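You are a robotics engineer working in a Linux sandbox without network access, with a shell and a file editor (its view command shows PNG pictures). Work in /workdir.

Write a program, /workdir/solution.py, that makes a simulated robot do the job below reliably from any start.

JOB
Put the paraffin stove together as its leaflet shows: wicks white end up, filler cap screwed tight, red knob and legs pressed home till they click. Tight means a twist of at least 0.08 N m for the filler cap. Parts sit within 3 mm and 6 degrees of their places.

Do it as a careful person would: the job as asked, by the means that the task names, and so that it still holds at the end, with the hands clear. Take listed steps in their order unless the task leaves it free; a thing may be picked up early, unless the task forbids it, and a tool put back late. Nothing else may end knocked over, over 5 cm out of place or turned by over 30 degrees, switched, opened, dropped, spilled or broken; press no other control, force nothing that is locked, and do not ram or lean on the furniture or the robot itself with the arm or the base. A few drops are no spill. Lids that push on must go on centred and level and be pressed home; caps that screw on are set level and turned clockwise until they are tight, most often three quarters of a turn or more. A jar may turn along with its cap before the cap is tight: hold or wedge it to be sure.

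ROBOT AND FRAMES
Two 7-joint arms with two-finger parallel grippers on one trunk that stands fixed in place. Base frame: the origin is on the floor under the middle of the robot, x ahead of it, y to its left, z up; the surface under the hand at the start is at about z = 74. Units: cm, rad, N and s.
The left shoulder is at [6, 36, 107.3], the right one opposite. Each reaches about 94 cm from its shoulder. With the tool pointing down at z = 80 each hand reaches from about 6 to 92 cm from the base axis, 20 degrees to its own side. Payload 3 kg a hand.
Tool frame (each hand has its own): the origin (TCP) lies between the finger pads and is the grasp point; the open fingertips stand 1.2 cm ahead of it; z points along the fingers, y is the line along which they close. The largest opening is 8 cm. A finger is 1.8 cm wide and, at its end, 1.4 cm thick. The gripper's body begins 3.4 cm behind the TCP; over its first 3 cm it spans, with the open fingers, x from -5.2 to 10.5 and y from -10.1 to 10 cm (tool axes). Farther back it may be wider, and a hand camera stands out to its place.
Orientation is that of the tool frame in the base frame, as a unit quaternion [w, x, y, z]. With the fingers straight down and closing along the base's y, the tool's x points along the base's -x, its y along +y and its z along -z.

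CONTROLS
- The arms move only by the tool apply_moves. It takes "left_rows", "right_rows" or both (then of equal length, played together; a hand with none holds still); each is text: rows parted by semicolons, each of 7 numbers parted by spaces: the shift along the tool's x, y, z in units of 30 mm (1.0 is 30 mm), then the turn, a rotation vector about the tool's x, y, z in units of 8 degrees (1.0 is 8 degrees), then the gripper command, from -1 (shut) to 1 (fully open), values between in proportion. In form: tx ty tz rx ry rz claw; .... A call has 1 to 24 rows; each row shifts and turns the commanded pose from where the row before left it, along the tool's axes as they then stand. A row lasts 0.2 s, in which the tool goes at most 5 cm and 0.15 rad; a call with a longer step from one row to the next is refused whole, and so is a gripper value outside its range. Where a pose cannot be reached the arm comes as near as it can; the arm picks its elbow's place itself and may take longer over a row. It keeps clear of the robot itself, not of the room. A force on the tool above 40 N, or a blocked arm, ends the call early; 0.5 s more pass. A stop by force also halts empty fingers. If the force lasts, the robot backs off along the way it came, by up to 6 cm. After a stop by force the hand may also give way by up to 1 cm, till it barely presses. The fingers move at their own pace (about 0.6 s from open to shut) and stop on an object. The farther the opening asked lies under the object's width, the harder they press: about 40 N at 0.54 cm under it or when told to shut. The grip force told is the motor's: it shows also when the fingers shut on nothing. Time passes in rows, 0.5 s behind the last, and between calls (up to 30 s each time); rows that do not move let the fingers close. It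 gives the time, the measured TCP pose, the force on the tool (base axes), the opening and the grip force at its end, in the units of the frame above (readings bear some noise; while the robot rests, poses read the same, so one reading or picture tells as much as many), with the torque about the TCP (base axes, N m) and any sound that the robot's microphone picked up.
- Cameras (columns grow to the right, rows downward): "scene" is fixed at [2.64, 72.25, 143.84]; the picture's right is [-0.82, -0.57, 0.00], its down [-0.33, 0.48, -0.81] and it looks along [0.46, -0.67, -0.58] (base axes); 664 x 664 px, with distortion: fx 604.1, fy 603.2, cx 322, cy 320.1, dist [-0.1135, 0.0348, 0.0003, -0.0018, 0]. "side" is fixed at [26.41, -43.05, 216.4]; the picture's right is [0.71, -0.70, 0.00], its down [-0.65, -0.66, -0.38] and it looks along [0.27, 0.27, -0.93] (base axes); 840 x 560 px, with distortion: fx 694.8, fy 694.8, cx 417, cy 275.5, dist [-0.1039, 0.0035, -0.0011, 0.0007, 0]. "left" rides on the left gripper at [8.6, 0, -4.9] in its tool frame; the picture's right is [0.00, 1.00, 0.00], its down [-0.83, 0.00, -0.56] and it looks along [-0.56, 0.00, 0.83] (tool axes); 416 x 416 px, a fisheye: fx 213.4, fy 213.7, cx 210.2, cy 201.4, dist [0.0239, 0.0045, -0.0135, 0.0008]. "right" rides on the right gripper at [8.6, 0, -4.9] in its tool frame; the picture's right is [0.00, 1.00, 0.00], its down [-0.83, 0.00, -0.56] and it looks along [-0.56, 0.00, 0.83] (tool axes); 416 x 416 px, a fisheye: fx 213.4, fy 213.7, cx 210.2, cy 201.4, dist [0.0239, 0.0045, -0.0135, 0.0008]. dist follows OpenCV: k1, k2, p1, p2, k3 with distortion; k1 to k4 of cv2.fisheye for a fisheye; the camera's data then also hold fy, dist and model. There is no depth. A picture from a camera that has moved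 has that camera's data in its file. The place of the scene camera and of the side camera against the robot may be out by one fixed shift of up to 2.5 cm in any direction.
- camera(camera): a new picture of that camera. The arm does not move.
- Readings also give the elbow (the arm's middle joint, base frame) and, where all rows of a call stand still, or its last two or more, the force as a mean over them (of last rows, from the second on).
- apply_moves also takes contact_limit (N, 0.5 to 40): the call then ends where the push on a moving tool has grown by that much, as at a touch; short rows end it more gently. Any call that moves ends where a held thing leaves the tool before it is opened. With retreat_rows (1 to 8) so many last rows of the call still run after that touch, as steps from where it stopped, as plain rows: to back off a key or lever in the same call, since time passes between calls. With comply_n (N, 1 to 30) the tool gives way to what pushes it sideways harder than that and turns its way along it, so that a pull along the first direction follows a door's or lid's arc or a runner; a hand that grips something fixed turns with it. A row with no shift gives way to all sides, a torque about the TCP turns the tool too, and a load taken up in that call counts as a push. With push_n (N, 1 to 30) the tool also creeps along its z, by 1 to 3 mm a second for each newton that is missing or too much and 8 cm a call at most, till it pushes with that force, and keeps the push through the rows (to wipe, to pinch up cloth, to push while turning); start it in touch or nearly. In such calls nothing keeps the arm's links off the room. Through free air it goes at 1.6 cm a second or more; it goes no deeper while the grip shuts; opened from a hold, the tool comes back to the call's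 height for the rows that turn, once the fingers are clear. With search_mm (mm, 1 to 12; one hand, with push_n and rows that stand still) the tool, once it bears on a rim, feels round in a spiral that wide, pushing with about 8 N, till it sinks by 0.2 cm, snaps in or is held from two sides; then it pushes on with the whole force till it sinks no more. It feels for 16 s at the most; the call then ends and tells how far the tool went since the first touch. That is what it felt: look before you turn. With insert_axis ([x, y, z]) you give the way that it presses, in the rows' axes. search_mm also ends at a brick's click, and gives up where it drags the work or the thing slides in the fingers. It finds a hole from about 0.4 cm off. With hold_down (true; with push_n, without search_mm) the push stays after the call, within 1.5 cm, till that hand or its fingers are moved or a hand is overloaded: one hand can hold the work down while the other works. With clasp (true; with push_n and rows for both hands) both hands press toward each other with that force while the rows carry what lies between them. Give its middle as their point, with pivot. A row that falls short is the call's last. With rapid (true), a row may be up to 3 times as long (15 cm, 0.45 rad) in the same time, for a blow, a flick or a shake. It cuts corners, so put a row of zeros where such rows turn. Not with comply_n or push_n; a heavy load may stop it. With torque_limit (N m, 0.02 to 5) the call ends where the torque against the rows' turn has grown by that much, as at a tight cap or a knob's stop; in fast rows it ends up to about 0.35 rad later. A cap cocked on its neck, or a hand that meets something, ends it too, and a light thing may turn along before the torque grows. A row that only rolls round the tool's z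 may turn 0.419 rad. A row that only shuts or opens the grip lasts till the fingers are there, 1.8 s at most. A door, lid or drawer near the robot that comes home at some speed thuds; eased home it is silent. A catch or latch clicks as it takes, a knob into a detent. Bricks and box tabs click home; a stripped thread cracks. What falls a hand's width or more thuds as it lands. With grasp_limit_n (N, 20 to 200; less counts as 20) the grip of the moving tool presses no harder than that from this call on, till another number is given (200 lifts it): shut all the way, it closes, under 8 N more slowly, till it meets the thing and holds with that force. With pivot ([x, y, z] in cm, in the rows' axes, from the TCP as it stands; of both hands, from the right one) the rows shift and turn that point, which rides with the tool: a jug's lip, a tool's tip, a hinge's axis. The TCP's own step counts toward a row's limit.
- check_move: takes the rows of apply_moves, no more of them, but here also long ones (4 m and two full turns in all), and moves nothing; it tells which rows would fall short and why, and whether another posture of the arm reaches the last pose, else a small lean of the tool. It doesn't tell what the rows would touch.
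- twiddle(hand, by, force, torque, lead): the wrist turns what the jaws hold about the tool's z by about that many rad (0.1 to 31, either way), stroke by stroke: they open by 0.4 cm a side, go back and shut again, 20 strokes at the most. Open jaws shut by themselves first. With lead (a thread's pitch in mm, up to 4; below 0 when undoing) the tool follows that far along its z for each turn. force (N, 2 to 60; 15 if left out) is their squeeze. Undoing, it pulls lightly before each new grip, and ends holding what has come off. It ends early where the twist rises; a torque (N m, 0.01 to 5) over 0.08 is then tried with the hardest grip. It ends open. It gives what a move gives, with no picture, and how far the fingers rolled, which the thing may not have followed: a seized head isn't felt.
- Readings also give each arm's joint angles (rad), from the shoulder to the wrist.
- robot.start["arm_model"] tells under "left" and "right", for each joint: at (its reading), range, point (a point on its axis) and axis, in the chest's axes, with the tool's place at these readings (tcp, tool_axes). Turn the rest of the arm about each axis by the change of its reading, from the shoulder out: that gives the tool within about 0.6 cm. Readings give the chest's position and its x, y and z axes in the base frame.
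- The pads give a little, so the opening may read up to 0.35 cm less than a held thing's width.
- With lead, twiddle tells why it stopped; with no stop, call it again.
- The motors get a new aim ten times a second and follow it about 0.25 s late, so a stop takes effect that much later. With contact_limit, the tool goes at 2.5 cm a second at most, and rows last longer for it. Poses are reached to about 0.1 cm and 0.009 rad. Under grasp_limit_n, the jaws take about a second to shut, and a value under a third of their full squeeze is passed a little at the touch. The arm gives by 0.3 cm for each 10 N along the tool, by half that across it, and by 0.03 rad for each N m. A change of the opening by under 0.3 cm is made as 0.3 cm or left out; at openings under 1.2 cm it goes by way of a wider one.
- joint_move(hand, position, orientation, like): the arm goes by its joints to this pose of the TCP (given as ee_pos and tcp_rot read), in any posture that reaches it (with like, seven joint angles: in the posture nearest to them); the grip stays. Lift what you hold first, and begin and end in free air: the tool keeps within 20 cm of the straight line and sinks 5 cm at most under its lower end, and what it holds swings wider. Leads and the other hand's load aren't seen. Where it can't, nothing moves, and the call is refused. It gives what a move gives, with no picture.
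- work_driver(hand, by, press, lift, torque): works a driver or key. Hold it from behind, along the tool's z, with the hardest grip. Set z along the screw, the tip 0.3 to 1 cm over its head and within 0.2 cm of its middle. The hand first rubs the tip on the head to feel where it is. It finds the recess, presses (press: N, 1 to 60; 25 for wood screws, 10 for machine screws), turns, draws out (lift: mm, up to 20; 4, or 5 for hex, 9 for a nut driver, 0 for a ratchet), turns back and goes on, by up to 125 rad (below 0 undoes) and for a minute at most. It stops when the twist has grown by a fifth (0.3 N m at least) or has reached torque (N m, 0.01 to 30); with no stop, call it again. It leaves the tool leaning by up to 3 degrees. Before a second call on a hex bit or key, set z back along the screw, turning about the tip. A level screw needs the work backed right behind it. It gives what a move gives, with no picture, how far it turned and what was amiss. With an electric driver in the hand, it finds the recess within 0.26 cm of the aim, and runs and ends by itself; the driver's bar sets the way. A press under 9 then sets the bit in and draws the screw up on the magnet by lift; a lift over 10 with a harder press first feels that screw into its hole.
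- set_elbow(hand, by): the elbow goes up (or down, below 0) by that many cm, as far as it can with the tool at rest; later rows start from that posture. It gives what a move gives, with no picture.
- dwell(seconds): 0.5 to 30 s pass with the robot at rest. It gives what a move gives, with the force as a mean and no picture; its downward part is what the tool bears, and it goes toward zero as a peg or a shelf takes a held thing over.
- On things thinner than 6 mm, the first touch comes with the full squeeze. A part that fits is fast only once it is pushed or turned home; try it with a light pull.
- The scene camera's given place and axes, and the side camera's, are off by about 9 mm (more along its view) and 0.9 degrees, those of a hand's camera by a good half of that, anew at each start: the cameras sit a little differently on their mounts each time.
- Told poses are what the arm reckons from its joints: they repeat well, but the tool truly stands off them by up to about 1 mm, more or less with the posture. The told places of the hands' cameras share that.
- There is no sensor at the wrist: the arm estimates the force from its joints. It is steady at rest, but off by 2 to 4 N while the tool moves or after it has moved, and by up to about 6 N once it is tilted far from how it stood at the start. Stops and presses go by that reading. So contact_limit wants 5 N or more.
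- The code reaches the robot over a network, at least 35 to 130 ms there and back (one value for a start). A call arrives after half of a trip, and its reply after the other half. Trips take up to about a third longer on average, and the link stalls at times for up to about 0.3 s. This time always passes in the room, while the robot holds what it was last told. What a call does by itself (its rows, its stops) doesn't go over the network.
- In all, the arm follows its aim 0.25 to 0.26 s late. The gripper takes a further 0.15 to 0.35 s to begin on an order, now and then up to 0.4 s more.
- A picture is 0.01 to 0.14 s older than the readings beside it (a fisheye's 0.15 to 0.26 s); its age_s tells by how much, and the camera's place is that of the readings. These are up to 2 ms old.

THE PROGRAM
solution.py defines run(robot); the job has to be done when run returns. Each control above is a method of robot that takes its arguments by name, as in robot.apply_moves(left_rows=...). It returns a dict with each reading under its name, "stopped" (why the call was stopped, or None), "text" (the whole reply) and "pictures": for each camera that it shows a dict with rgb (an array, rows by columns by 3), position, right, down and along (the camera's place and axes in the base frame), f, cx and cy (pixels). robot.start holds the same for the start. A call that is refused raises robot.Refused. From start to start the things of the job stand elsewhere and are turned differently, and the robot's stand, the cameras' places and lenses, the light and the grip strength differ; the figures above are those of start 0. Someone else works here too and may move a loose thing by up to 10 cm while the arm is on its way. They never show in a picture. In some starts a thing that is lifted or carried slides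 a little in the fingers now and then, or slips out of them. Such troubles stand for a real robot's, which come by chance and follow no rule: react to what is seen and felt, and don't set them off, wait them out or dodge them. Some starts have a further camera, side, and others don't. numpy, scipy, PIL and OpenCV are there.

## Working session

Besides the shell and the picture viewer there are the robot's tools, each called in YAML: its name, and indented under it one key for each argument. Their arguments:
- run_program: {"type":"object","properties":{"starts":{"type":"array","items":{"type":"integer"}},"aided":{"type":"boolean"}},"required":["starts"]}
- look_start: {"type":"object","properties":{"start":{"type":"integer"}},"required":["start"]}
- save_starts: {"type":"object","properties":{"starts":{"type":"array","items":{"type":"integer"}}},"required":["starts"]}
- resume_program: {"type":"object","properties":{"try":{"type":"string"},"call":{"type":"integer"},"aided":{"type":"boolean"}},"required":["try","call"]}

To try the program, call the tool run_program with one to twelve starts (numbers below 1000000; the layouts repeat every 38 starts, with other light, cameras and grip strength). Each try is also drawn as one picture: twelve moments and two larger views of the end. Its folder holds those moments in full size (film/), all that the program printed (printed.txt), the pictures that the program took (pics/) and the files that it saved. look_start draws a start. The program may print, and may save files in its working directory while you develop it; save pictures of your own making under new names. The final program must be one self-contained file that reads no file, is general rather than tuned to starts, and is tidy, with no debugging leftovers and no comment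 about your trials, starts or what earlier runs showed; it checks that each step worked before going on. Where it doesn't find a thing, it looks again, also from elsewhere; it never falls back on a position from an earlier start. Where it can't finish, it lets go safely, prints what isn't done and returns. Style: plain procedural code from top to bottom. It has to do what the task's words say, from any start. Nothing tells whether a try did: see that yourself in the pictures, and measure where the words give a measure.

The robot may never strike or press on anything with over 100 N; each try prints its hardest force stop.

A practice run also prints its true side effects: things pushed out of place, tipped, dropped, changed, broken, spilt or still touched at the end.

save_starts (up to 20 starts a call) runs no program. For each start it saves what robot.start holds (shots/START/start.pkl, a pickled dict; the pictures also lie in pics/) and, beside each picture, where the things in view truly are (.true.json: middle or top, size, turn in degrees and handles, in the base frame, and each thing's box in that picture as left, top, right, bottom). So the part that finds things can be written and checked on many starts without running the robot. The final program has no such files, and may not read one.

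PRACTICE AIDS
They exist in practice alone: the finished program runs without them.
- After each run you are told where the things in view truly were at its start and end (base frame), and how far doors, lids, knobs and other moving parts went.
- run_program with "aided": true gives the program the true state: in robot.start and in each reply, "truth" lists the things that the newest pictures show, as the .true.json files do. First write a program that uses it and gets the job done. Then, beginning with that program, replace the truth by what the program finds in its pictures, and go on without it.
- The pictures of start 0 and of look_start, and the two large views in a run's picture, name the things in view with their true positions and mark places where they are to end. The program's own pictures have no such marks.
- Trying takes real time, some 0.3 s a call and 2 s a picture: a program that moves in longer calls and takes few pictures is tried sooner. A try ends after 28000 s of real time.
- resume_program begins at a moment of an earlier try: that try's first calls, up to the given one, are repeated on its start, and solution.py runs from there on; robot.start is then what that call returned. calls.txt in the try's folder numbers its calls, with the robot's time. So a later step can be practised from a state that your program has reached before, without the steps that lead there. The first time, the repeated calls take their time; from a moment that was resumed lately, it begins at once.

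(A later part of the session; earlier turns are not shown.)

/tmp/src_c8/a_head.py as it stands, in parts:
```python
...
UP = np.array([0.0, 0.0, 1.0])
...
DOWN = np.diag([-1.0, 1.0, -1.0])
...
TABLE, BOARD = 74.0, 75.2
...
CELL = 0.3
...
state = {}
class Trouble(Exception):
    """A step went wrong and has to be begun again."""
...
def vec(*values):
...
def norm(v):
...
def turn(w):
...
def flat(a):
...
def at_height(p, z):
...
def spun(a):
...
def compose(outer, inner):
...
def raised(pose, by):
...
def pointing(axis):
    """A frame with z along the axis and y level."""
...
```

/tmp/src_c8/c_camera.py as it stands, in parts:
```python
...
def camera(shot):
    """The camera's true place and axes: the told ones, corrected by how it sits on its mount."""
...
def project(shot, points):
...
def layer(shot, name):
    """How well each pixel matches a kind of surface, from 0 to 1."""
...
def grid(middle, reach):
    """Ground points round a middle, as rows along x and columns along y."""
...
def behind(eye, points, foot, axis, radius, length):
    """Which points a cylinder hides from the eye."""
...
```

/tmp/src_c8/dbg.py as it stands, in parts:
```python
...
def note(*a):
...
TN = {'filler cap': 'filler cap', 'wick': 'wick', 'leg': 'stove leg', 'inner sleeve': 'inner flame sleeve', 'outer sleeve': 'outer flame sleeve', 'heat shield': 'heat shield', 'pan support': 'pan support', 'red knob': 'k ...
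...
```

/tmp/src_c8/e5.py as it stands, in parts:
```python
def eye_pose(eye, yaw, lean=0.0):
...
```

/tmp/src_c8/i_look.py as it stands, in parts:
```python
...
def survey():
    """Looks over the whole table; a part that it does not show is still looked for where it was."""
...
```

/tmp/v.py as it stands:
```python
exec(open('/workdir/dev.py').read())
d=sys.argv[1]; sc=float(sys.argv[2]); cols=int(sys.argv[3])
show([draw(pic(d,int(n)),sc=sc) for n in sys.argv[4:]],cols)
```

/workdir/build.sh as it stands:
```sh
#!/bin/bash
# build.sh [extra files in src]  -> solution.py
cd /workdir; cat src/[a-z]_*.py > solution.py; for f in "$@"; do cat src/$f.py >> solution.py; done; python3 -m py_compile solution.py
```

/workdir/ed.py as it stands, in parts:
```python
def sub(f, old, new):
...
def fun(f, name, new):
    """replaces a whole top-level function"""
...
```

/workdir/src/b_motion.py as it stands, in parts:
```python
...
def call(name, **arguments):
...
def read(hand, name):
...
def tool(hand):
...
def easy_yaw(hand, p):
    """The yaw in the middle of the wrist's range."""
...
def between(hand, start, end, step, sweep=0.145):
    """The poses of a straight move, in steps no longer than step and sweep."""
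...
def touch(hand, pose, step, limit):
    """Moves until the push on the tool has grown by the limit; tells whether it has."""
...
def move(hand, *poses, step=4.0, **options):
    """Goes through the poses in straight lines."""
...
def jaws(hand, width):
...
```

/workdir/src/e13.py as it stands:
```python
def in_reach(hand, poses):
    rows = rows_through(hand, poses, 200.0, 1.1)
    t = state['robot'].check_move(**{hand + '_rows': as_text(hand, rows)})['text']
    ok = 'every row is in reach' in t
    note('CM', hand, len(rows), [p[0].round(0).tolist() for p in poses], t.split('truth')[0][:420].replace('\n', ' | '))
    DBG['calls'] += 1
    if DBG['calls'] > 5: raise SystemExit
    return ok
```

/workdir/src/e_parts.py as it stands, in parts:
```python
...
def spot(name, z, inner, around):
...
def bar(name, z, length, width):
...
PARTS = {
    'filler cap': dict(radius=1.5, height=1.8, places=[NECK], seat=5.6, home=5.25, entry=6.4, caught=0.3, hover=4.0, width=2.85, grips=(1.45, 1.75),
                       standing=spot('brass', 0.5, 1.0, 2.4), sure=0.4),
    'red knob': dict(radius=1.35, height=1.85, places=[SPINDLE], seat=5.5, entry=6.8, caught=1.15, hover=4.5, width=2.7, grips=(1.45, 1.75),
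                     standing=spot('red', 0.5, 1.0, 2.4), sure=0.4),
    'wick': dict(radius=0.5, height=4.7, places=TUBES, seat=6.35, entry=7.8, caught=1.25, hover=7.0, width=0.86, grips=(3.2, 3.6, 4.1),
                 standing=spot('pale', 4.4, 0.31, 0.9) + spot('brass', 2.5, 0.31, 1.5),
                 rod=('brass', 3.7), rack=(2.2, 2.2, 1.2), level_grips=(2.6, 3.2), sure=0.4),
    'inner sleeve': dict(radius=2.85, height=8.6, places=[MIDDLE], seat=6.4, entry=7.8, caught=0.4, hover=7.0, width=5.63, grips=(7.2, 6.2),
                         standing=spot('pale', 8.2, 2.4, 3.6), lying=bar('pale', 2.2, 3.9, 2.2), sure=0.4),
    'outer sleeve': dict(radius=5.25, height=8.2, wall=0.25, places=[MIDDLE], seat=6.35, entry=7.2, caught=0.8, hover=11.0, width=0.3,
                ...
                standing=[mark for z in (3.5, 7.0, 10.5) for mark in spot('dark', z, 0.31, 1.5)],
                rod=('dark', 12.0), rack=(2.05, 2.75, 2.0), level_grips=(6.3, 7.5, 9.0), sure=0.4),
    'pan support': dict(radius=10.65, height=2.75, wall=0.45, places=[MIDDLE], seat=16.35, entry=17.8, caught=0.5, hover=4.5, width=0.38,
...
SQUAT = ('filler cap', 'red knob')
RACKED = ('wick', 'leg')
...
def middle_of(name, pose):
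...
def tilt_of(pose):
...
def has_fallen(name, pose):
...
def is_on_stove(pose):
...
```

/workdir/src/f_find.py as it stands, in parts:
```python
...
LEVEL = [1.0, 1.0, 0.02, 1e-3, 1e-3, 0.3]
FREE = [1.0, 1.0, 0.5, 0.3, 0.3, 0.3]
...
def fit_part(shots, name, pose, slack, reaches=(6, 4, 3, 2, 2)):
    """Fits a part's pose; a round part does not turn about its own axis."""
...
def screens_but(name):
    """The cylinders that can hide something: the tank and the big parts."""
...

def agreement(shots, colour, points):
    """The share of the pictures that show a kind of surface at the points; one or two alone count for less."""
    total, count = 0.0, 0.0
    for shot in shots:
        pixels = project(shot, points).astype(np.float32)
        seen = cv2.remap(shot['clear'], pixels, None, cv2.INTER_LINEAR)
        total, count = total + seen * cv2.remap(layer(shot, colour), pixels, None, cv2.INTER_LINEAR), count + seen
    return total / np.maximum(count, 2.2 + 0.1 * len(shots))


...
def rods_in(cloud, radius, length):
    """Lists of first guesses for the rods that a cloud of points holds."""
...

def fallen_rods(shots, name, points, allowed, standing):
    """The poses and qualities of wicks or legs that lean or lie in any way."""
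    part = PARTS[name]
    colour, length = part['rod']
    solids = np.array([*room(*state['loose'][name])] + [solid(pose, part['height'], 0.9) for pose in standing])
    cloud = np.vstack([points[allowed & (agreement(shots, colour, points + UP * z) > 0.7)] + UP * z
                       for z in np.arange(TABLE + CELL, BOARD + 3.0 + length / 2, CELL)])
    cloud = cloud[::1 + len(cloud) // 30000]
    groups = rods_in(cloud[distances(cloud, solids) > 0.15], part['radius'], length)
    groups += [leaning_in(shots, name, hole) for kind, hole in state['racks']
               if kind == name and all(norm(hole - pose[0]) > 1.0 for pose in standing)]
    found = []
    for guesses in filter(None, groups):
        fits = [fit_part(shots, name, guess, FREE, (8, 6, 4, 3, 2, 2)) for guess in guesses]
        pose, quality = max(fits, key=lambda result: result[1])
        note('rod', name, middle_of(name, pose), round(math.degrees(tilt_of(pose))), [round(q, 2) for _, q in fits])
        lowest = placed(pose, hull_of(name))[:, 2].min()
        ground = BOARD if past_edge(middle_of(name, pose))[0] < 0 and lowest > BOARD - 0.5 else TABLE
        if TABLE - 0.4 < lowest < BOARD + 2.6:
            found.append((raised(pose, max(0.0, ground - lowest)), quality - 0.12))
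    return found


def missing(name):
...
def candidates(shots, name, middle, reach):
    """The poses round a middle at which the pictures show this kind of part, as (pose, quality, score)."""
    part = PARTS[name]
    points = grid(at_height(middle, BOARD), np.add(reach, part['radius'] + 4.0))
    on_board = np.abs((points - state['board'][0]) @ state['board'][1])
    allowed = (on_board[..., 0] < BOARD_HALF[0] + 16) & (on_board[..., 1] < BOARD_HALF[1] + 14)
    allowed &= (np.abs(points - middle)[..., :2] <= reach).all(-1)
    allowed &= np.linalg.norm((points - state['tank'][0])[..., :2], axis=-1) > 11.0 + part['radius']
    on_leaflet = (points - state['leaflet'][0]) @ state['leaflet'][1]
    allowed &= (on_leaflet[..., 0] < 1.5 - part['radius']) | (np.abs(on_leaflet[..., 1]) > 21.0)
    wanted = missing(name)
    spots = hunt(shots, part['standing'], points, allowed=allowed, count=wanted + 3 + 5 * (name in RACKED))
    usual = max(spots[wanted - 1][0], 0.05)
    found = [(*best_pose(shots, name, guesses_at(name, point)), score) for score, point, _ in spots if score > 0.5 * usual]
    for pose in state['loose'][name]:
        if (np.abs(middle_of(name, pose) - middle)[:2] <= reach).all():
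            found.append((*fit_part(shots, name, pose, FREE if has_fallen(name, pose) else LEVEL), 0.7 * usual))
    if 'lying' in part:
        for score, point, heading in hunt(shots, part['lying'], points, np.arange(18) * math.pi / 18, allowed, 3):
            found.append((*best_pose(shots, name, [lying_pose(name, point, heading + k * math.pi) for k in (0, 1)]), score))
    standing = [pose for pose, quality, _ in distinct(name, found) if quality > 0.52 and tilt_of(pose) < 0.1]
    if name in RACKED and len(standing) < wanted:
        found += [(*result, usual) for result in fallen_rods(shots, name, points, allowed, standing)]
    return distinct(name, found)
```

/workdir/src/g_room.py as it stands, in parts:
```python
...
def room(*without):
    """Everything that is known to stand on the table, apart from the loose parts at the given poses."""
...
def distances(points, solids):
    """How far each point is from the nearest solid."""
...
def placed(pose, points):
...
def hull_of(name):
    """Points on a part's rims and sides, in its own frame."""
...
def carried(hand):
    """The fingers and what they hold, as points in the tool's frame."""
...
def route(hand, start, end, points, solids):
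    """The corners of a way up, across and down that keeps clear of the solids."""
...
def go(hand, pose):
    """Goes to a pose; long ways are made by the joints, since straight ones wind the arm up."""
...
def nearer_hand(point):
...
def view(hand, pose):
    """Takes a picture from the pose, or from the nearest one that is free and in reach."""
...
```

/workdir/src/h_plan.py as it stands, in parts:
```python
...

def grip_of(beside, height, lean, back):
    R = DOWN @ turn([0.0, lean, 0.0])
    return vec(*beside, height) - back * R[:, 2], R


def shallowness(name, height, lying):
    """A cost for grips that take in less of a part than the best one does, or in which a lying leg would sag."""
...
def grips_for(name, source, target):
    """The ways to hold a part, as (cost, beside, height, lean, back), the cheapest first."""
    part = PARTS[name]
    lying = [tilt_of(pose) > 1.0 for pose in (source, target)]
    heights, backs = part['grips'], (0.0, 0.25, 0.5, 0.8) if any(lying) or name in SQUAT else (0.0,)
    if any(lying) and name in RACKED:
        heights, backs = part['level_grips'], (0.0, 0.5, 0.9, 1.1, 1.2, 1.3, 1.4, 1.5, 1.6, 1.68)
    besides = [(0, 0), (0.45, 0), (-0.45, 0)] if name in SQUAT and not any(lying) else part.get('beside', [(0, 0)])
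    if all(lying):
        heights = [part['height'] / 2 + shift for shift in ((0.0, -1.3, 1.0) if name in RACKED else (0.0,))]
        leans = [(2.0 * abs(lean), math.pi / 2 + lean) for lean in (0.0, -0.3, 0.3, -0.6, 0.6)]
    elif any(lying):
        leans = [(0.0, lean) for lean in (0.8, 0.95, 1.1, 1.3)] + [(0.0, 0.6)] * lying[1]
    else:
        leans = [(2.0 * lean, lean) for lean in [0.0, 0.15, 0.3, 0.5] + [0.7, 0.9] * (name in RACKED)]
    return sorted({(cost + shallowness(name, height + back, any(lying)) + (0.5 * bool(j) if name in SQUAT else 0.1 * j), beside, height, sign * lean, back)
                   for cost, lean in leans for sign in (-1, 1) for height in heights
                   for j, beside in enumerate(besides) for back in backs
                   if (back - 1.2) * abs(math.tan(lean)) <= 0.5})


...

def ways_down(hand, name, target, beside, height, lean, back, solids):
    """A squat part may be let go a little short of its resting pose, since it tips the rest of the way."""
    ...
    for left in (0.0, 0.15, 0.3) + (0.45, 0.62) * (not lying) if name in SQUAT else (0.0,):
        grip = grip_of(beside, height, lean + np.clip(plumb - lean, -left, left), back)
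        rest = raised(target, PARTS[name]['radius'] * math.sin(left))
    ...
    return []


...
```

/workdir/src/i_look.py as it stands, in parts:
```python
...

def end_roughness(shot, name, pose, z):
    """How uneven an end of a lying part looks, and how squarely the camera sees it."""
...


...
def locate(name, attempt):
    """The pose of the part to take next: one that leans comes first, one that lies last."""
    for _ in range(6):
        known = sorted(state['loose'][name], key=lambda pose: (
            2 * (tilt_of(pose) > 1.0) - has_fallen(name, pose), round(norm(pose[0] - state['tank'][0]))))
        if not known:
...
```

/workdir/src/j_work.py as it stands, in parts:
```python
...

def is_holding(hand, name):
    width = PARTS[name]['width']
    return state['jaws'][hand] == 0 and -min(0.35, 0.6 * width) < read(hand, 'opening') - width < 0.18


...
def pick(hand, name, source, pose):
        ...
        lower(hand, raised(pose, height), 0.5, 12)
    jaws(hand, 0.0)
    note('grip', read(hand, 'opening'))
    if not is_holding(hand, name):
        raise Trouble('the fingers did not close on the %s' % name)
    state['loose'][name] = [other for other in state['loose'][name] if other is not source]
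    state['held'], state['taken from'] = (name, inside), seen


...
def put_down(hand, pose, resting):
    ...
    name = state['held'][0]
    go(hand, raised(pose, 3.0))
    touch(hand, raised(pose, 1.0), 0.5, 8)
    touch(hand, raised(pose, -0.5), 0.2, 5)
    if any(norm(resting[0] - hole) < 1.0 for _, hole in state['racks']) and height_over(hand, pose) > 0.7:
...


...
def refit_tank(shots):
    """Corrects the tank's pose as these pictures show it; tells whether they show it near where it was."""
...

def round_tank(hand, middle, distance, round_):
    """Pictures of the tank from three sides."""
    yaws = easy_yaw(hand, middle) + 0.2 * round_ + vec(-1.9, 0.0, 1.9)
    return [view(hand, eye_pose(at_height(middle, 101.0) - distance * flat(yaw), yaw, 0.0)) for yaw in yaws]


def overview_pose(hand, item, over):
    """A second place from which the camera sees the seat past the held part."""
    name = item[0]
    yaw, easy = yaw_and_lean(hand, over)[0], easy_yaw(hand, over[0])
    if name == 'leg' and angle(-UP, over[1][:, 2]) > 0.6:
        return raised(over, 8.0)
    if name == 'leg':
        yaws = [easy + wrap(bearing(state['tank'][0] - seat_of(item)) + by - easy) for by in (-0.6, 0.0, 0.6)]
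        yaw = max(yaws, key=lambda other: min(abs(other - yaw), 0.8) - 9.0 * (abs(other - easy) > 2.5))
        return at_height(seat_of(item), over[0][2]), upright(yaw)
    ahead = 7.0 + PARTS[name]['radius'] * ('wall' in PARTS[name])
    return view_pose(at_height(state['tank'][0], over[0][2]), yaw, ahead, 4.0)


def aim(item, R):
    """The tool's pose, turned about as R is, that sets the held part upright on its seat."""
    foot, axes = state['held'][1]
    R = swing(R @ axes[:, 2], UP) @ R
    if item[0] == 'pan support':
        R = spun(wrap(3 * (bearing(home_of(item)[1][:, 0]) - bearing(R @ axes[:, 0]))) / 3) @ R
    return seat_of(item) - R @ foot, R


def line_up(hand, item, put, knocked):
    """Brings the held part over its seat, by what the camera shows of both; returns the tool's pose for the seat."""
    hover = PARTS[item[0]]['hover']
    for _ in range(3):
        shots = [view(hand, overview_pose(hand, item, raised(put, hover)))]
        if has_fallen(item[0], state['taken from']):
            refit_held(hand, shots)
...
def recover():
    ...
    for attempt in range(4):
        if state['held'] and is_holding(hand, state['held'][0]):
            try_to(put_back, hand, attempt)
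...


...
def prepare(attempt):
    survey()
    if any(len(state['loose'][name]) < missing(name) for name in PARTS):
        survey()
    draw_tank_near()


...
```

View /workdir/pics/v.png

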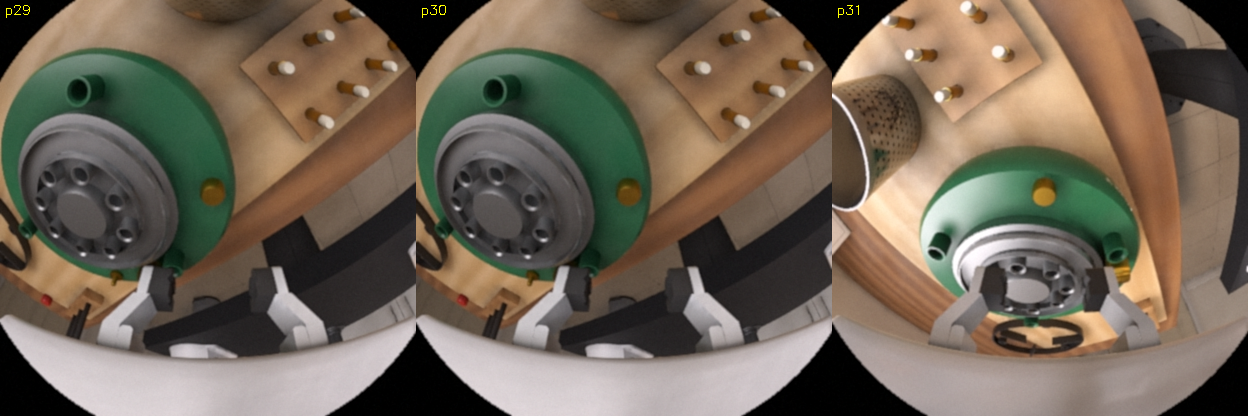

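```bash
cd /workdir; rm -rf /tmp/src_c9; cp -r src /tmp/src_c9; cat ed.py; cat > /tmp/e1.py <<'EOF'
exec(open('/workdir/ed.py').read())
fun('f_find', 'agreement', '''def agreement(shots, colour, points, screens=()):
    """The share of the pictures that show a kind of surface at the points; one or two alone count for less."""
    total, count = 0.0, 0.0
    for shot in shots:
        pixels = project(shot, points).astype(np.float32)
        seen = cv2.remap(shot['clear'], pixels, None, cv2.INTER_LINEAR)
        for screen in screens:
            seen = seen * ~behind(camera(shot)[0], points.reshape(-1, 3), *screen).reshape(seen.shape)
        total, count = total + seen * cv2.remap(layer(shot, colour), pixels, None, cv2.INTER_LINEAR), count + seen
    return total / np.maximum(count, 2.2 + 0.1 * len(shots))


def cloud_of(shots, name, points, allowed, top, solids, screens=()):
    """The points in space at which the pictures agree on a part's colour and where nothing known is."""
    cloud = np.vstack([points[allowed & (agreement(shots, PARTS[name]['colour'], points + UP * z, screens) > 0.7)] + UP * z
                       for z in np.arange(TABLE + CELL, top, CELL)])
    cloud = cloud[::1 + len(cloud) // 30000]
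    return cloud[distances(cloud, solids) > 0.15]
''')
sub('f_find', '''    colour, length = part['rod']
''', '')
sub('f_find', '''    cloud = np.vstack([points[allowed & (agreement(shots, colour, points + UP * z) > 0.7)] + UP * z
                       for z in np.arange(TABLE + CELL, BOARD + 3.0 + length / 2, CELL)])
    cloud = cloud[::1 + len(cloud) // 30000]
    groups = rods_in(cloud[distances(cloud, solids) > 0.15], part['radius'], length)
''', '''    cloud = cloud_of(shots, name, points, allowed, BOARD + 3.0 + part['rod'] / 2, solids)
    groups = rods_in(cloud, part['radius'], part['rod'])
''')
sub('f_find', '''def fallen_rods(''', '''def lumps_in(cloud, radius, height):
    """Lists of first guesses, turned every way, for the parts that the thickest places of a cloud of points may be."""
    ways = [UP] + [flat(k * math.pi / 4) * math.sin(tilt) + UP * math.cos(tilt) for tilt in (0.5, 1.05, 1.57) for k in range(8)]
    found = []
    while len(found) < 3 and len(cloud) > 20:
        near = np.linalg.norm(cloud[::1 + len(cloud) // 300, None] - cloud, axis=2) < math.hypot(radius, height / 2)
        lump = near[np.argmax(near.sum(1))]
        found.append([(cloud[lump].mean(0) - way * height / 2, pointing(way)) for way in ways])
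        cloud = cloud[~lump]
    return found


def fallen_rods(''')
sub('f_find', "FREE if has_fallen(name, pose) else LEVEL), 0.7 * usual))", "FREE if has_fallen(name, pose) or is_on_stove(pose) else LEVEL), 0.7 * usual))")
sub('e_parts', "rod=('brass', 3.7)", "colour='brass', rod=3.7")
sub('e_parts', "rod=('dark', 12.0)", "colour='dark', rod=12.0")
sub('e_parts', "standing=spot('brass', 0.5, 1.0, 2.4), sure", "standing=spot('brass', 0.5, 1.0, 2.4), colour='brass', sure")
sub('e_parts', "standing=spot('red', 0.5, 1.0, 2.4), sure", "standing=spot('red', 0.5, 1.0, 2.4), colour='red', sure")
sub('e_parts', "lying=bar('pale', 2.2, 3.9, 2.2), sure", "lying=bar('pale', 2.2, 3.9, 2.2), colour='pale', sure")
sub('i_look', '''def end_roughness(''', '''def round_tank(hand, middle, distance, round_):
    """Pictures of the tank from three sides."""
    yaws = easy_yaw(hand, middle) + 0.2 * round_ + vec(-1.9, 0.0, 1.9)
    return [view(hand, eye_pose(at_height(middle, 101.0) - distance * flat(yaw), yaw, 0.0)) for yaw in yaws]


def fallen_on_stove(shots, name):
    """The pose and quality of the likeliest part of one kind that lies on the stove or leans against it."""
    part, middle, solids = PARTS[name], state['tank'][0], room(*state['loose'][name])
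    points = grid(middle, [12.0 + part['height']] * 2)
    cloud = cloud_of(shots, name, points, True, BOARD + 11.0 + part['height'], solids, screens_but(name))
    groups = rods_in(cloud, part['radius'], part['rod']) if name in RACKED else lumps_in(cloud, part['radius'], part['height'])
    found = [(None, 0.0)]
    for guesses in groups:
        pose, quality = max((fit_part(shots, name, guess, FREE, (12, 8, 6, 4, 3, 2, 2)) for guess in guesses), key=lambda result: result[1])
        hull = placed(pose, hull_of(name))
        note('NOTE on stove', name, len(cloud), middle_of(name, pose), round(math.degrees(tilt_of(pose))), round(quality, 2), round(distances(hull, solids).min(), 2), round(distances(middle_of(name, pose)[None], solids)[0], 2))
        if (distances(middle_of(name, pose)[None], solids)[0] > 0.4 * part['radius'] and distances(hull, solids).min() < 1.0
                and np.linalg.norm((hull - middle)[:, :2], axis=1).min() < 12.5):
            found.append((pose, quality))
    return max(found, key=lambda result: result[1])


def search_stove(name):
    """Looks all round the stove for a part that has fallen on it."""
    middle = state['tank'][0]
    shots = [shot for round_ in (-3, 0, 3) for shot in round_tank(nearer_hand(middle), middle, 15.0, round_)]
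    refit_tank(shots)
    pose, quality = fallen_on_stove(shots, name)
    if quality > PARTS[name]['sure']:
        others = [other for other in state['loose'][name] if norm(middle_of(name, other) - middle_of(name, pose)) > 3.0]
        state['loose'][name] = ([pose] + others)[:missing(name)]


def end_roughness(''')
sub('j_work', '''def round_tank(hand, middle, distance, round_):
    """Pictures of the tank from three sides."""
    yaws = easy_yaw(hand, middle) + 0.2 * round_ + vec(-1.9, 0.0, 1.9)
    return [view(hand, eye_pose(at_height(middle, 101.0) - distance * flat(yaw), yaw, 0.0)) for yaw in yaws]


''', '')
sub('j_work', '''        survey()
    for _ in range(6):''', '''        survey()
        if 'colour' in PARTS[item[0]]:
            search_stove(item[0])
    for _ in range(6):''')
sub('i_look', '''    """The pose of the part to take next: one that leans comes first, one that lies last."""''', '''    """The pose of the part to take next: one that leans or is on the stove comes first, one that lies elsewhere last."""''')
sub('i_look', "            2 * (tilt_of(pose) > 1.0) - has_fallen(name, pose), round", "            not is_on_stove(pose), 2 * (tilt_of(pose) > 1.0) - has_fallen(name, pose), round")
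# end-face grip
sub('h_plan', '''def grip_of(beside, height, lean, back):
    R = DOWN @ turn([0.0, lean, 0.0])
''', '''def grip_of(beside, height, lean, back, roll=0.0):
    R = DOWN @ turn([0.0, lean, 0.0]) @ spun(roll)
''')
sub('h_plan', "as (cost, beside, height, lean, back), the cheapest first.", "as (cost, beside, height, lean, back, roll), the cheapest first.")
sub('h_plan', '''    return sorted({(cost + shallowness(name, height + back, any(lying)) + (0.5 * bool(j) if name in SQUAT else 0.1 * j), beside, height, sign * lean, back)
                   for cost, lean in leans for sign in (-1, 1) for height in heights
                   for j, beside in enumerate(besides) for back in backs
                   if (back - 1.2) * abs(math.tan(lean)) <= 0.5})
''', '''    aside = [0.5 * bool(j) if name in SQUAT else 0.1 * j for j in range(len(besides))]
    grips = {(cost + extra + shallowness(name, height + back, any(lying)), beside, height, sign * lean, back, 0.0)
             for cost, lean in leans for sign in (-1, 1) for height in heights
             for extra, beside in zip(aside, besides) for back in backs if (back - 1.2) * abs(math.tan(lean)) <= 0.5}
    if all(lying) and name in SQUAT:
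        grips |= {(1.5 + back, (0, 0), heights[0], math.pi / 2, back, math.pi / 2) for back in (0.4, 0.8, 1.2, 1.6)}
    return sorted(grips)
''')
sub('h_plan', "def ways_down(hand, name, target, beside, height, lean, back, solids):", "def ways_down(hand, name, target, beside, height, lean, back, roll, solids):")
sub('h_plan', "-left, left), back)", "-left, left), back, roll)")
sub('j_work', '''def is_holding(hand, name):
    width = PARTS[name]['width']
    return state['jaws'][hand] == 0 and -min(0.35, 0.6 * width) < read(hand, 'opening') - width < 0.18
''', '''def is_holding(hand):
    width = state['width']
    return state['jaws'][hand] == 0 and -min(0.35, 0.6 * width) < read(hand, 'opening') - width < 0.18


def grasp(hand, name, by_ends=False):
    state['width'] = PARTS[name]['height' if by_ends else 'width']
    jaws(hand, 0.0)
    note('grip', read(hand, 'opening'))
    if not is_holding(hand):
        raise Trouble('the fingers did not close on the %s' % name)
''')
sub('j_work', '''    jaws(hand, 0.0)
    note('grip', read(hand, 'opening'))
    if not is_holding(hand, name):
        raise Trouble('the fingers did not close on the %s' % name)
    state['loose']''', '''    grasp(hand, name, abs(inside[1][1, 2]) > 0.7)
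    state['loose']''')
sub('j_work', '''    jaws(hand, 0.0)
    if not is_holding(hand, name):
        raise Trouble('the fingers did not close on the filler cap')
''', '''    grasp(hand, name)
''')
sub('j_work', "    if not is_holding(hand, name):\n        raise Trouble('the %s has slipped", "    if not is_holding(hand):\n        raise Trouble('the %s has slipped")
sub('j_work', "is_holding(hand, state['held'][0])", "is_holding(hand)")
EOF
python3 /tmp/e1.py; ./build.sh dbg; grep -n "is_holding" src/*_*.py; grep -n "stopped\|left the" runs/044_start36/calls.txt | head; awk '$2>238 && $2<246' runs/044_start36/calls.txt | cut -c1-150
```

```text
def sub(f, old, new):
    p='/workdir/src/'+f+'.py'; s=open(p).read()
    assert s.count(old)==1, (f, s.count(old), old)
    open(p,'w').write(s.replace(old,new))
def fun(f, name, new):
    """replaces a whole top-level function"""
    import re
    p='/workdir/src/'+f+'.py'; s=open(p).read()
    m=re.search(r'^def %s\(.*?(?=^\n\n(?:def |# |[A-Z_]+ = )|\Z)'%name, s, re.S|re.M); assert m, name
    tail='\n\n' if m.end()==len(s) else ''
    open(p,'w').write(s[:m.start()]+new.strip('\n')+'\n'+tail+s[m.end():])
src/j_work.py:4:def is_holding(hand):
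src/j_work.py:13:    if not is_holding(hand):
src/j_work.py:73:    if not is_holding(hand):
src/j_work.py:418:        if state['held'] and is_holding(hand):
102 238.2 s apply_moves
103 240.9 s apply_moves
104 242.7 s apply_moves
105 245.0 s apply_moves
```

```bash
cd /workdir; cat > src/e15.py <<'EOF'


_assemble = assemble
def assemble(item, attempt):
    if item[0] != 'filler cap': raise SystemExit
    return _assemble(item, attempt + 1)
EOF
sed -i "s/raise SystemExit/return state['done'].add(item)/" src/e15.py; ./build.sh dbg e15; echo "044_start36 0" > resume.txt
```

```text
(no output)
```

resume_program:
  try: "044_start36"
  call: 105
  aided: true

```text
start 36: the program ran to its end; ended at 1632 s after 595 calls; force stops 1, the hardest at 40 N; side effects: none; picture: runs/045_start36/film.png
truly, at the start (base frame, cm): stove tank middle [52.9, -0.1, 79.1], turned -86.0 degrees; wick middle [45.0, -18.1, 77.5], turned -86.0 degrees; wick middle [45.3, -22.1, 77.5], turned -86.0 degrees; wick middle [45.5, -26.1, 77.5], turned -86.0 degrees; wick middle [45.8, -30.1, 77.5], turned -86.0 degrees; wick middle [50.0, -17.8, 77.5], turned -86.0 degrees; wick middle [50.3, -21.8, 77.5], turned -86.0 degrees; wick middle [50.5, -25.8, 77.5], turned -86.0 degrees; heat shield middle [67.8, -43.9, 79.8], turned 72.0 degrees; wick middle [50.8, -29.8, 77.5], turned -86.0 degrees; inner flame sleeve middle [45.1, -35.7, 79.5], turned 159.0 degrees; outer flame sleeve middle [59.7, -20.6, 79.3], turned 60.0 degrees; pan support middle [67.2, 29.3, 76.6], turned -159.0 degrees; stove leg middle [42.2, 32.8, 81.5], turned -86.0 degrees; stove leg middle [42.5, 27.3, 81.5], turned -86.0 degrees; filler cap middle [37.3, 19.2, 75.5], turned -64.0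 degrees
truly, at the end (base frame, cm): stove tank middle [52.9, -0.1, 79.1], turned -86.0 degrees; wick middle [45.0, -18.1, 77.5], turned -86.0 degrees; wick middle [45.3, -22.1, 77.5], turned -86.0 degrees; wick middle [45.5, -26.1, 77.5], turned -86.0 degrees; wick middle [45.8, -30.1, 77.5], turned -86.0 degrees; wick middle [50.0, -17.8, 77.5], turned -86.0 degrees; wick middle [50.3, -21.8, 77.5], turned -86.0 degrees; wick middle [50.5, -25.8, 77.5], turned -86.0 degrees; heat shield middle [67.9, -43.9, 79.8], turned 72.0 degrees; wick middle [50.8, -29.8, 77.5], turned -86.0 degrees; inner flame sleeve middle [45.2, -35.7, 79.5], turned 159.0 degrees; outer flame sleeve middle [59.7, -20.6, 79.3], turned 60.0 degrees; pan support middle [67.2, 29.3, 76.6], turned -159.0 degrees; stove leg middle [42.2, 32.8, 81.5], turned -86.0 degrees; stove leg middle [42.6, 27.3, 81.5], turned -86.0 degrees; filler cap middle [46.9, -8.4, 81.4], turned 156.0 degrees
Trying again: no filler cap was found
Trying again: there is no way to take the filler cap
Trying again: there is no way to take the filler cap
The stove is put together.
```

```bash
cd /workdir; grep -v "unwind\| rod \|stock \(wick\|leg\|inner\|outer\|heat\|pan\|red\)\|tank \[" runs/045_start36/log.txt | cut -c1-190 | head -90
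```

```text
 246 p0 checkpoint 0
 265 p3 home [-0.04  0.25  0.35] 0.001 0.22 0.0
 265 p3   spy end [([44.1, 1.9, 81.9], 90)] thought  [([52.9, -0.1, 79.1], -86.0)]
 270 p4 home [0.04 0.09 0.56] 0.001 0.15 0.0
 270 p4   spy end [([44.1, 1.9, 81.9], 90)] thought  [([52.9, -0.1, 79.1], -86.0)]
 276 p5 home [0.07 0.14 0.51] 0.002 0.16 0.0
 276 p5   spy end [([44.1, 1.9, 81.9], 90)] thought  [([52.9, -0.1, 79.1], -86.0)]
 276 p5 NOTE stray [0.07 0.14 0.51] 0.002 [0.16, 0.15, 0.14]
 320 p15 stock filler cap [51.17, -30.72, 76.67] t1.57 q0.28 s0.08; [44.53, -21.34, 76.67] t1.57 q0.22 s0.08;
 382 p24 NOTE on stove filler cap 392 [44.13  1.86 81.74] 90 0.67 -0.03 1.18
 382 p24 NOTE on stove filler cap 392 [47.53 -7.49 81.37] 90 0.32 -0.77 0.01
 409 p27 stock filler cap [45.02, 1.68, 81.82] t1.56 q0.70 s0.20; [39.71, 2.67, 76.67] t1.57 q0.36 s0.22;
 419 p28 end -1 0.0 0.182 0.44
 419 p28 end -1 1.8 0.322 0.0
 428 p29 end 1 0.0 0.556 0.0
 428 p29 end 1 1.8 0.143 0.46
 428 p29 PLAN ('rest', array([43.08, 17.28, 76.67])) left cost 6.01 src [45.02  1.68 81.82] tilt 1.56 grip [1.6 0.  0.9] lean 1.57 yaws -1.84 -1.05 stretch 42.7 36.4
 438 p30 pick filler cap [44.93  1.63 81.82] shift [-0.09 -0.04  0.  ] 0.61
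 444 p30 grip 1.76
 459 p30 down [ 0.02 -0.04 -0.56]
 483 p33 stock filler cap [42.8, 17.27, 76.67] t1.57 q0.00 s0.03;
 532 p43 stock filler cap [44.09, -17.55, 75.2] t0.00 q0.26 s0.08; [44.54, -24.95, 76.67] t1.57 q0.22 s0.09;
 572 p46 stock filler cap [45.7, -27.79, 76.67] t1.57 q0.22 s0.19; [45.05, -18.48, 76.67] t1.57 q0.20 s0.21;
 618 p56 stock filler cap [44.17, -30.93, 76.67] t1.57 q0.30 s0.12; [43.75, -26.12, 76.67] t1.57 q0.27 s0.11;
 652 p59 stock filler cap [49.66, -20.9, 76.67] t1.57 q0.26 s0.29; [51.43, -25.39, 76.67] t1.57 q0.25 s0.25;
 697 p69 stock filler cap [45.57, -25.01, 76.67] t1.57 q0.21 s0.07; [44.51, -21.14, 76.67] t1.57 q0.20 s0.07;
 697 p69 TROUBLE (('filler cap', 0),) no filler cap was found stops so far: 1, the hardest at 40 N
 726 p72 home [-0.04  0.23  0.37] 0.002 0.23 0.0
 726 p72   spy end [([44.1, 2.0, 81.9], 90)] thought  [([52.9, -0.1, 79.1], -86.0)]
 731 p73 home [0.02 0.09 0.58] 0.001 0.17 0.0
 731 p73   spy end [([44.1, 2.0, 81.9], 90)] thought  [([52.9, -0.1, 79.1], -86.0)]
 737 p74 home [0.01 0.09 0.56] 0.002 0.15 0.0
 737 p74   spy end [([44.1, 2.0, 81.9], 90)] thought  [([52.9, -0.1, 79.1], -86.0)]
 737 p74 NOTE stray [0.01 0.09 0.56] 0.002 [0.15, 0.16, 0.13]
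 780 p84 stock filler cap [39.66, -2.17, 76.67] t1.57 q0.34 s0.10; [43.77, -25.34, 76.67] t1.57 q0.26 s0.12;
 843 p93 NOTE on stove filler cap 395 [44.09  1.93 81.75] 91 0.63 -0.03 1.24
 843 p93 NOTE on stove filler cap 395 [47.42 -7.66 81.61] 42 0.33 -0.96 0.01
 870 p96 stock filler cap [43.23, 2.22, 81.82] t1.58 q0.72 s0.19; [39.62, 2.65, 76.67] t1.57 q0.32 s0.22;
 875 p97 end -1 0.0 0.176 0.42
 875 p97 end -1 1.8 0.457 0.0
 883 p98 end 1 0.0 0.301 0.0
 883 p98 end 1 1.8 0.172 0.4
 883 p98 TROUBLE (('filler cap', 0),) there is no way to take the filler cap stops so far: 1, the hardest at 40 N
 906 p101 home [-0.06  0.24  0.31] 0.001 0.23 0.0
 906 p101   spy end [([44.1, 2.0, 81.9], 90)] thought  [([52.9, -0.1, 79.1], -86.0)]
 912 p102 home [0.03 0.03 0.61] 0.001 0.16 0.0
 912 p102   spy end [([44.1, 2.0, 81.9], 90)] thought  [([52.9, -0.1, 79.1], -86.0)]
 917 p103 home [0.03 0.01 0.7 ] 0.001 0.16 0.0
 917 p103   spy end [([44.1, 2.0, 81.9], 90)] thought  [([52.9, -0.1, 79.1], -86.0)]
 917 p103 NOTE stray [0.03 0.01 0.7 ] 0.001 [0.14, 0.16, 0.13]
 960 p113 stock filler cap [43.84, -25.65, 76.67] t1.57 q0.30 s0.09; [45.25, -31.84, 76.67] t1.57 q0.29 s0.09;
1023 p122 NOTE on stove filler cap 395 [44.07  1.93 81.74] 90 0.66 -0.03 1.26
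1023 p122 NOTE on stove filler cap 395 [47.38 -7.58 81.63] 41 0.33 -0.93 0.03
1050 p125 stock filler cap [44.95, 1.73, 81.79] t1.56 q0.70 s0.20; [39.65, 2.74, 76.67] t1.57 q0.32 s0.22;
1060 p126 end -1 0.0 0.145 0.4
1060 p126 end -1 1.8 0.293 0.0
1068 p127 end 1 0.0 0.493 0.0
1068 p127 end 1 1.8 0.181 0.42
1068 p127 TROUBLE (('filler cap', 0),) there is no way to take the filler cap stops so far: 1, the hardest at 40 N
1091 p130 home [-0.06  0.27  0.32] 0.001 0.2 0.0
1091 p130   spy end [([44.1, 2.0, 81.9], 90)] thought  [([52.9, -0.1, 79.1], -86.0)]
1096 p131 home [0.02 0.01 0.72] 0.001 0.16 0.0
1096 p131   spy end [([44.1, 2.0, 81.9], 90)] thought  [([52.9, -0.1, 79.1], -86.0)]
1102 p132 home [0.01 0.03 0.71] 0.002 0.16 0.0
1102 p132   spy end [([44.1, 2.0, 81.9], 90)] thought  [([52.9, -0.1, 79.1], -86.0)]
1102 p132 NOTE stray [0.01 0.03 0.71] 0.002 [0.15, 0.16, 0.13]
1145 p142 stock filler cap [44.31, -21.98, 76.67] t1.57 q0.26 s0.08; [50.22, -20.95, 76.67] t1.57 q0.22 s0.08;
1211 p151 NOTE on stove filler cap 393 [44.07  1.93 81.75] 90 0.66 -0.02 1.26
1211 p151 NOTE on stove filler cap 393 [47.46 -7.66 81.66] 40 0.33 -1.0 0.06
1239 p154 stock filler cap [44.97, 1.74, 81.82] t1.57 q0.70 s0.20; [39.66, 2.78, 76.67] t1.57 q0.36 s0.21;
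1248 p155 end -1 0.0 0.176 0.41
1248 p155 end -1 1.8 0.297 0.0
1257 p156 end 1 0.0 0.455 0.0
1257 p156 end 1 1.8 0.189 0.42
1271 p156 PLAN ('rest', array([41.85, 16.05, 76.67])) right cost 5.82 src [43.24  2.23 81.82] tilt 1.57 grip [1.6 0.  0.9] lean 1.57 yaws 1.29 2.62 stretch 45.2 55.9
1279 p157 pick filler cap [43.18  2.33 81.82] shift [-0.06  0.1  -0.  ] 0.61
1285 p157 grip 1.77
1301 p157 down [0.04 0.03 0.06]
1332 p160 stock filler cap [41.97, 16.09, 76.66] t1.57 q0.82 s0.85;
1339 p161 end -1 0.0 0.459 0.41
1339 p161 end -1 1.8 0.441 0.0
1348 p162 end 1 0.0 0.262 0.0
1348 p162 end 1 1.8 0.054 0.29
1363 p162 PLAN ('rest', array([42.3 , 16.83, 75.2 ])) right cost 7.19 src [41.97 16.09 76.66] tilt 1.57 grip [0.48 0.   1.58] lean 1.30 yaws 4.20 3.14 stretch 62.4 51.2
1373 p163 pick filler cap [41.92 16.   76.65] shift [-0.04 -0.09 -0.  ] 0.69
1380 p163 grip 2.91
1396 p163 down [-0.03 -0.02 -0.09]
1430 p166 stock filler cap [41.87, 16.79, 75.2] t0.00 q0.57 s0.86;
1430 p166 PLAN ('filler cap', 0) left cost 1.05 src [41.87 16.79 75.2 ] tilt 0.00 grip [0.   0.   1.45] lean 0.00 yaws -1.14 -1.85 stretch 33.4 51.7
1443 p167 pick filler cap [41.86 16.88 75.19] shift [-0.01  0.08 -0.  ] 0.92
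```

```bash
cd /workdir; awk '$1>=428 && $1<=465' runs/045_start36/joints.txt | awk '{print $1,$2,$3,$11,$12,$13}'; grep -n "stop" runs/045_start36/printed.txt | head; python3 /tmp/v.py 045_start36 1.0 3 26 30 157
```

```text
428 left apply_moves 43.280 2.200 86.860
432 left apply_moves 43.270 2.200 86.860
436 left apply_moves 44.170 1.890 89.980
438 left apply_moves 44.120 1.910 86.570
439 left apply_moves 44.130 1.910 86.590
441 left apply_moves 44.120 1.920 84.470
443 left apply_moves 44.100 1.910 83.540
444 left apply_moves 44.250 1.890 83.570
446 left apply_moves 44.220 1.930 86.530
449 left apply_moves 42.390 16.520 92.990
455 left apply_moves 42.460 16.670 81.270
457 left apply_moves 42.410 16.640 79.210
459 left apply_moves 42.460 16.550 77.690
461 left apply_moves 42.460 16.550 77.700
463 left apply_moves 42.470 16.530 82.680
```

View /workdir/pics/v.png

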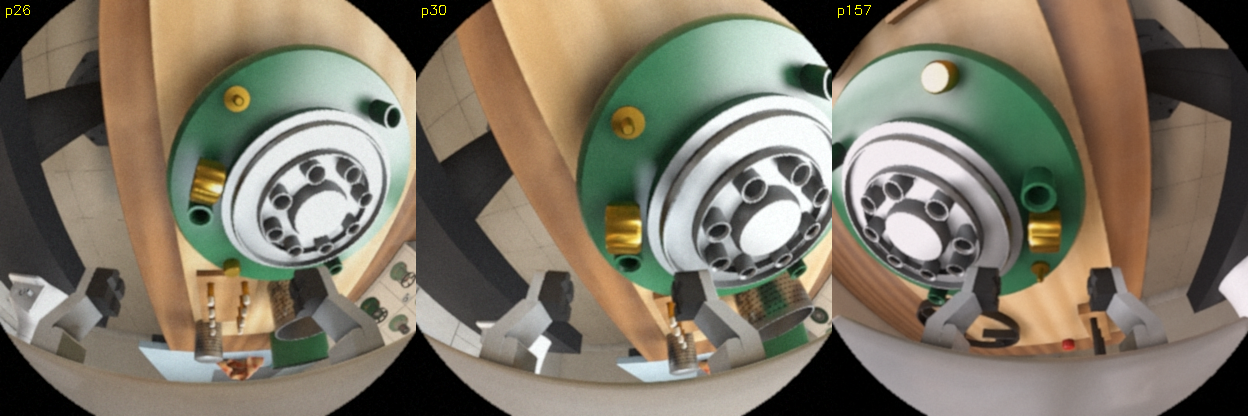

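```bash
cd /workdir; rm -f resume.txt; cat > /tmp/e2.py <<'EOF'
exec(open('/workdir/ed.py').read())
sub('h_plan', "grips |= {(1.5 + back, (0, 0), heights[0], math.pi / 2, back, math.pi / 2) for back in (0.4, 0.8, 1.2, 1.6)}",
              "grips |= {(2.0 + back / 2, (0, 0), heights[0], math.pi / 2, back, math.pi / 2) for back in (0.4, 0.8, 1.2, 1.6, 1.9)}")
sub('j_work', '''    if not is_holding(hand):
        raise Trouble('the fingers did not close on the %s' % name)
''', '''    if state['reading']['stopped'] or not is_holding(hand):
        raise Trouble('the fingers did not close on the %s' % name)


def check_hold(hand):
    if not is_holding(hand):
        raise Trouble('the %s has slipped out of the fingers' % state['held'][0])
''')
sub('j_work', '''    if not is_holding(hand):
        raise Trouble('the %s has slipped out of the fingers' % name)
''', '''    check_hold(hand)
''')
sub('j_work', '''    go(hand, raised(pose, 3.0))
    touch(hand, raised(pose, 1.0), 0.5, 8)''', '''    go(hand, raised(pose, 3.0))
    check_hold(hand)
    touch(hand, raised(pose, 1.0), 0.5, 8)''')
EOF
python3 /tmp/e2.py; cat > src/e16.py <<'EOF'


DROPS = {'seen': set(), 'rng': None}
_line_up = line_up
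def line_up(hand, item, put, knocked):
    if item[0] in ('wick', 'red knob') or item in DROPS['seen'] or item == ('leg', 1):
        return _line_up(hand, item, put, knocked)
    DROPS['seen'].add(item)
    DROPS['rng'] = DROPS['rng'] or np.random.default_rng(int(state['tank'][0][0]) * 100 + int(abs(state['tank'][0][1])))
    way = route(hand, tool(hand), overview_pose(hand, item, raised(put, PARTS[item[0]]['hover'])), carried(hand), room())
    steps = between(hand, way[0], way[2], 1.0)
    k = int(DROPS['rng'].uniform(0.25, 1.0) * len(steps))
    move(hand, way[0], steps[k], step=3.0)
    at = compose(tool(hand), state['held'][1])
    jaws(hand, read(hand, 'opening') + 1.2)
    call('dwell', seconds=3)
    T = [t for h in ('scene', hand) for t in state['robot'].camera(camera=h).get('truth') or [] if TN[item[0]] in t['name']]
    T = sorted(T, key=lambda t: (t['tilt'] < 3 and item[0] == 'leg', norm(np.array(t['centre']) - at[0])))[:1]
    note('NOTE DROP', item, 'from', at[0].round(0), 'r %.0f' % norm((at[0] - state['tank'][0])[:2]), 'to', [(t['centre'], t['tilt'], 'r %.0f' % norm((np.array(t['centre']) - state['tank'][0])[:2])) for t in T])
    raise Trouble('dropped on purpose')
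_insist = insist
def insist(step, *arguments, attempts=6):
    try:
        return _insist(step, *arguments, attempts=min(attempts, 3))
    except Trouble:
        note('NOTE GIVEN UP', arguments)
        if step is not assemble: raise
EOF
./build.sh dbg e16
```

```text
(no output)
```

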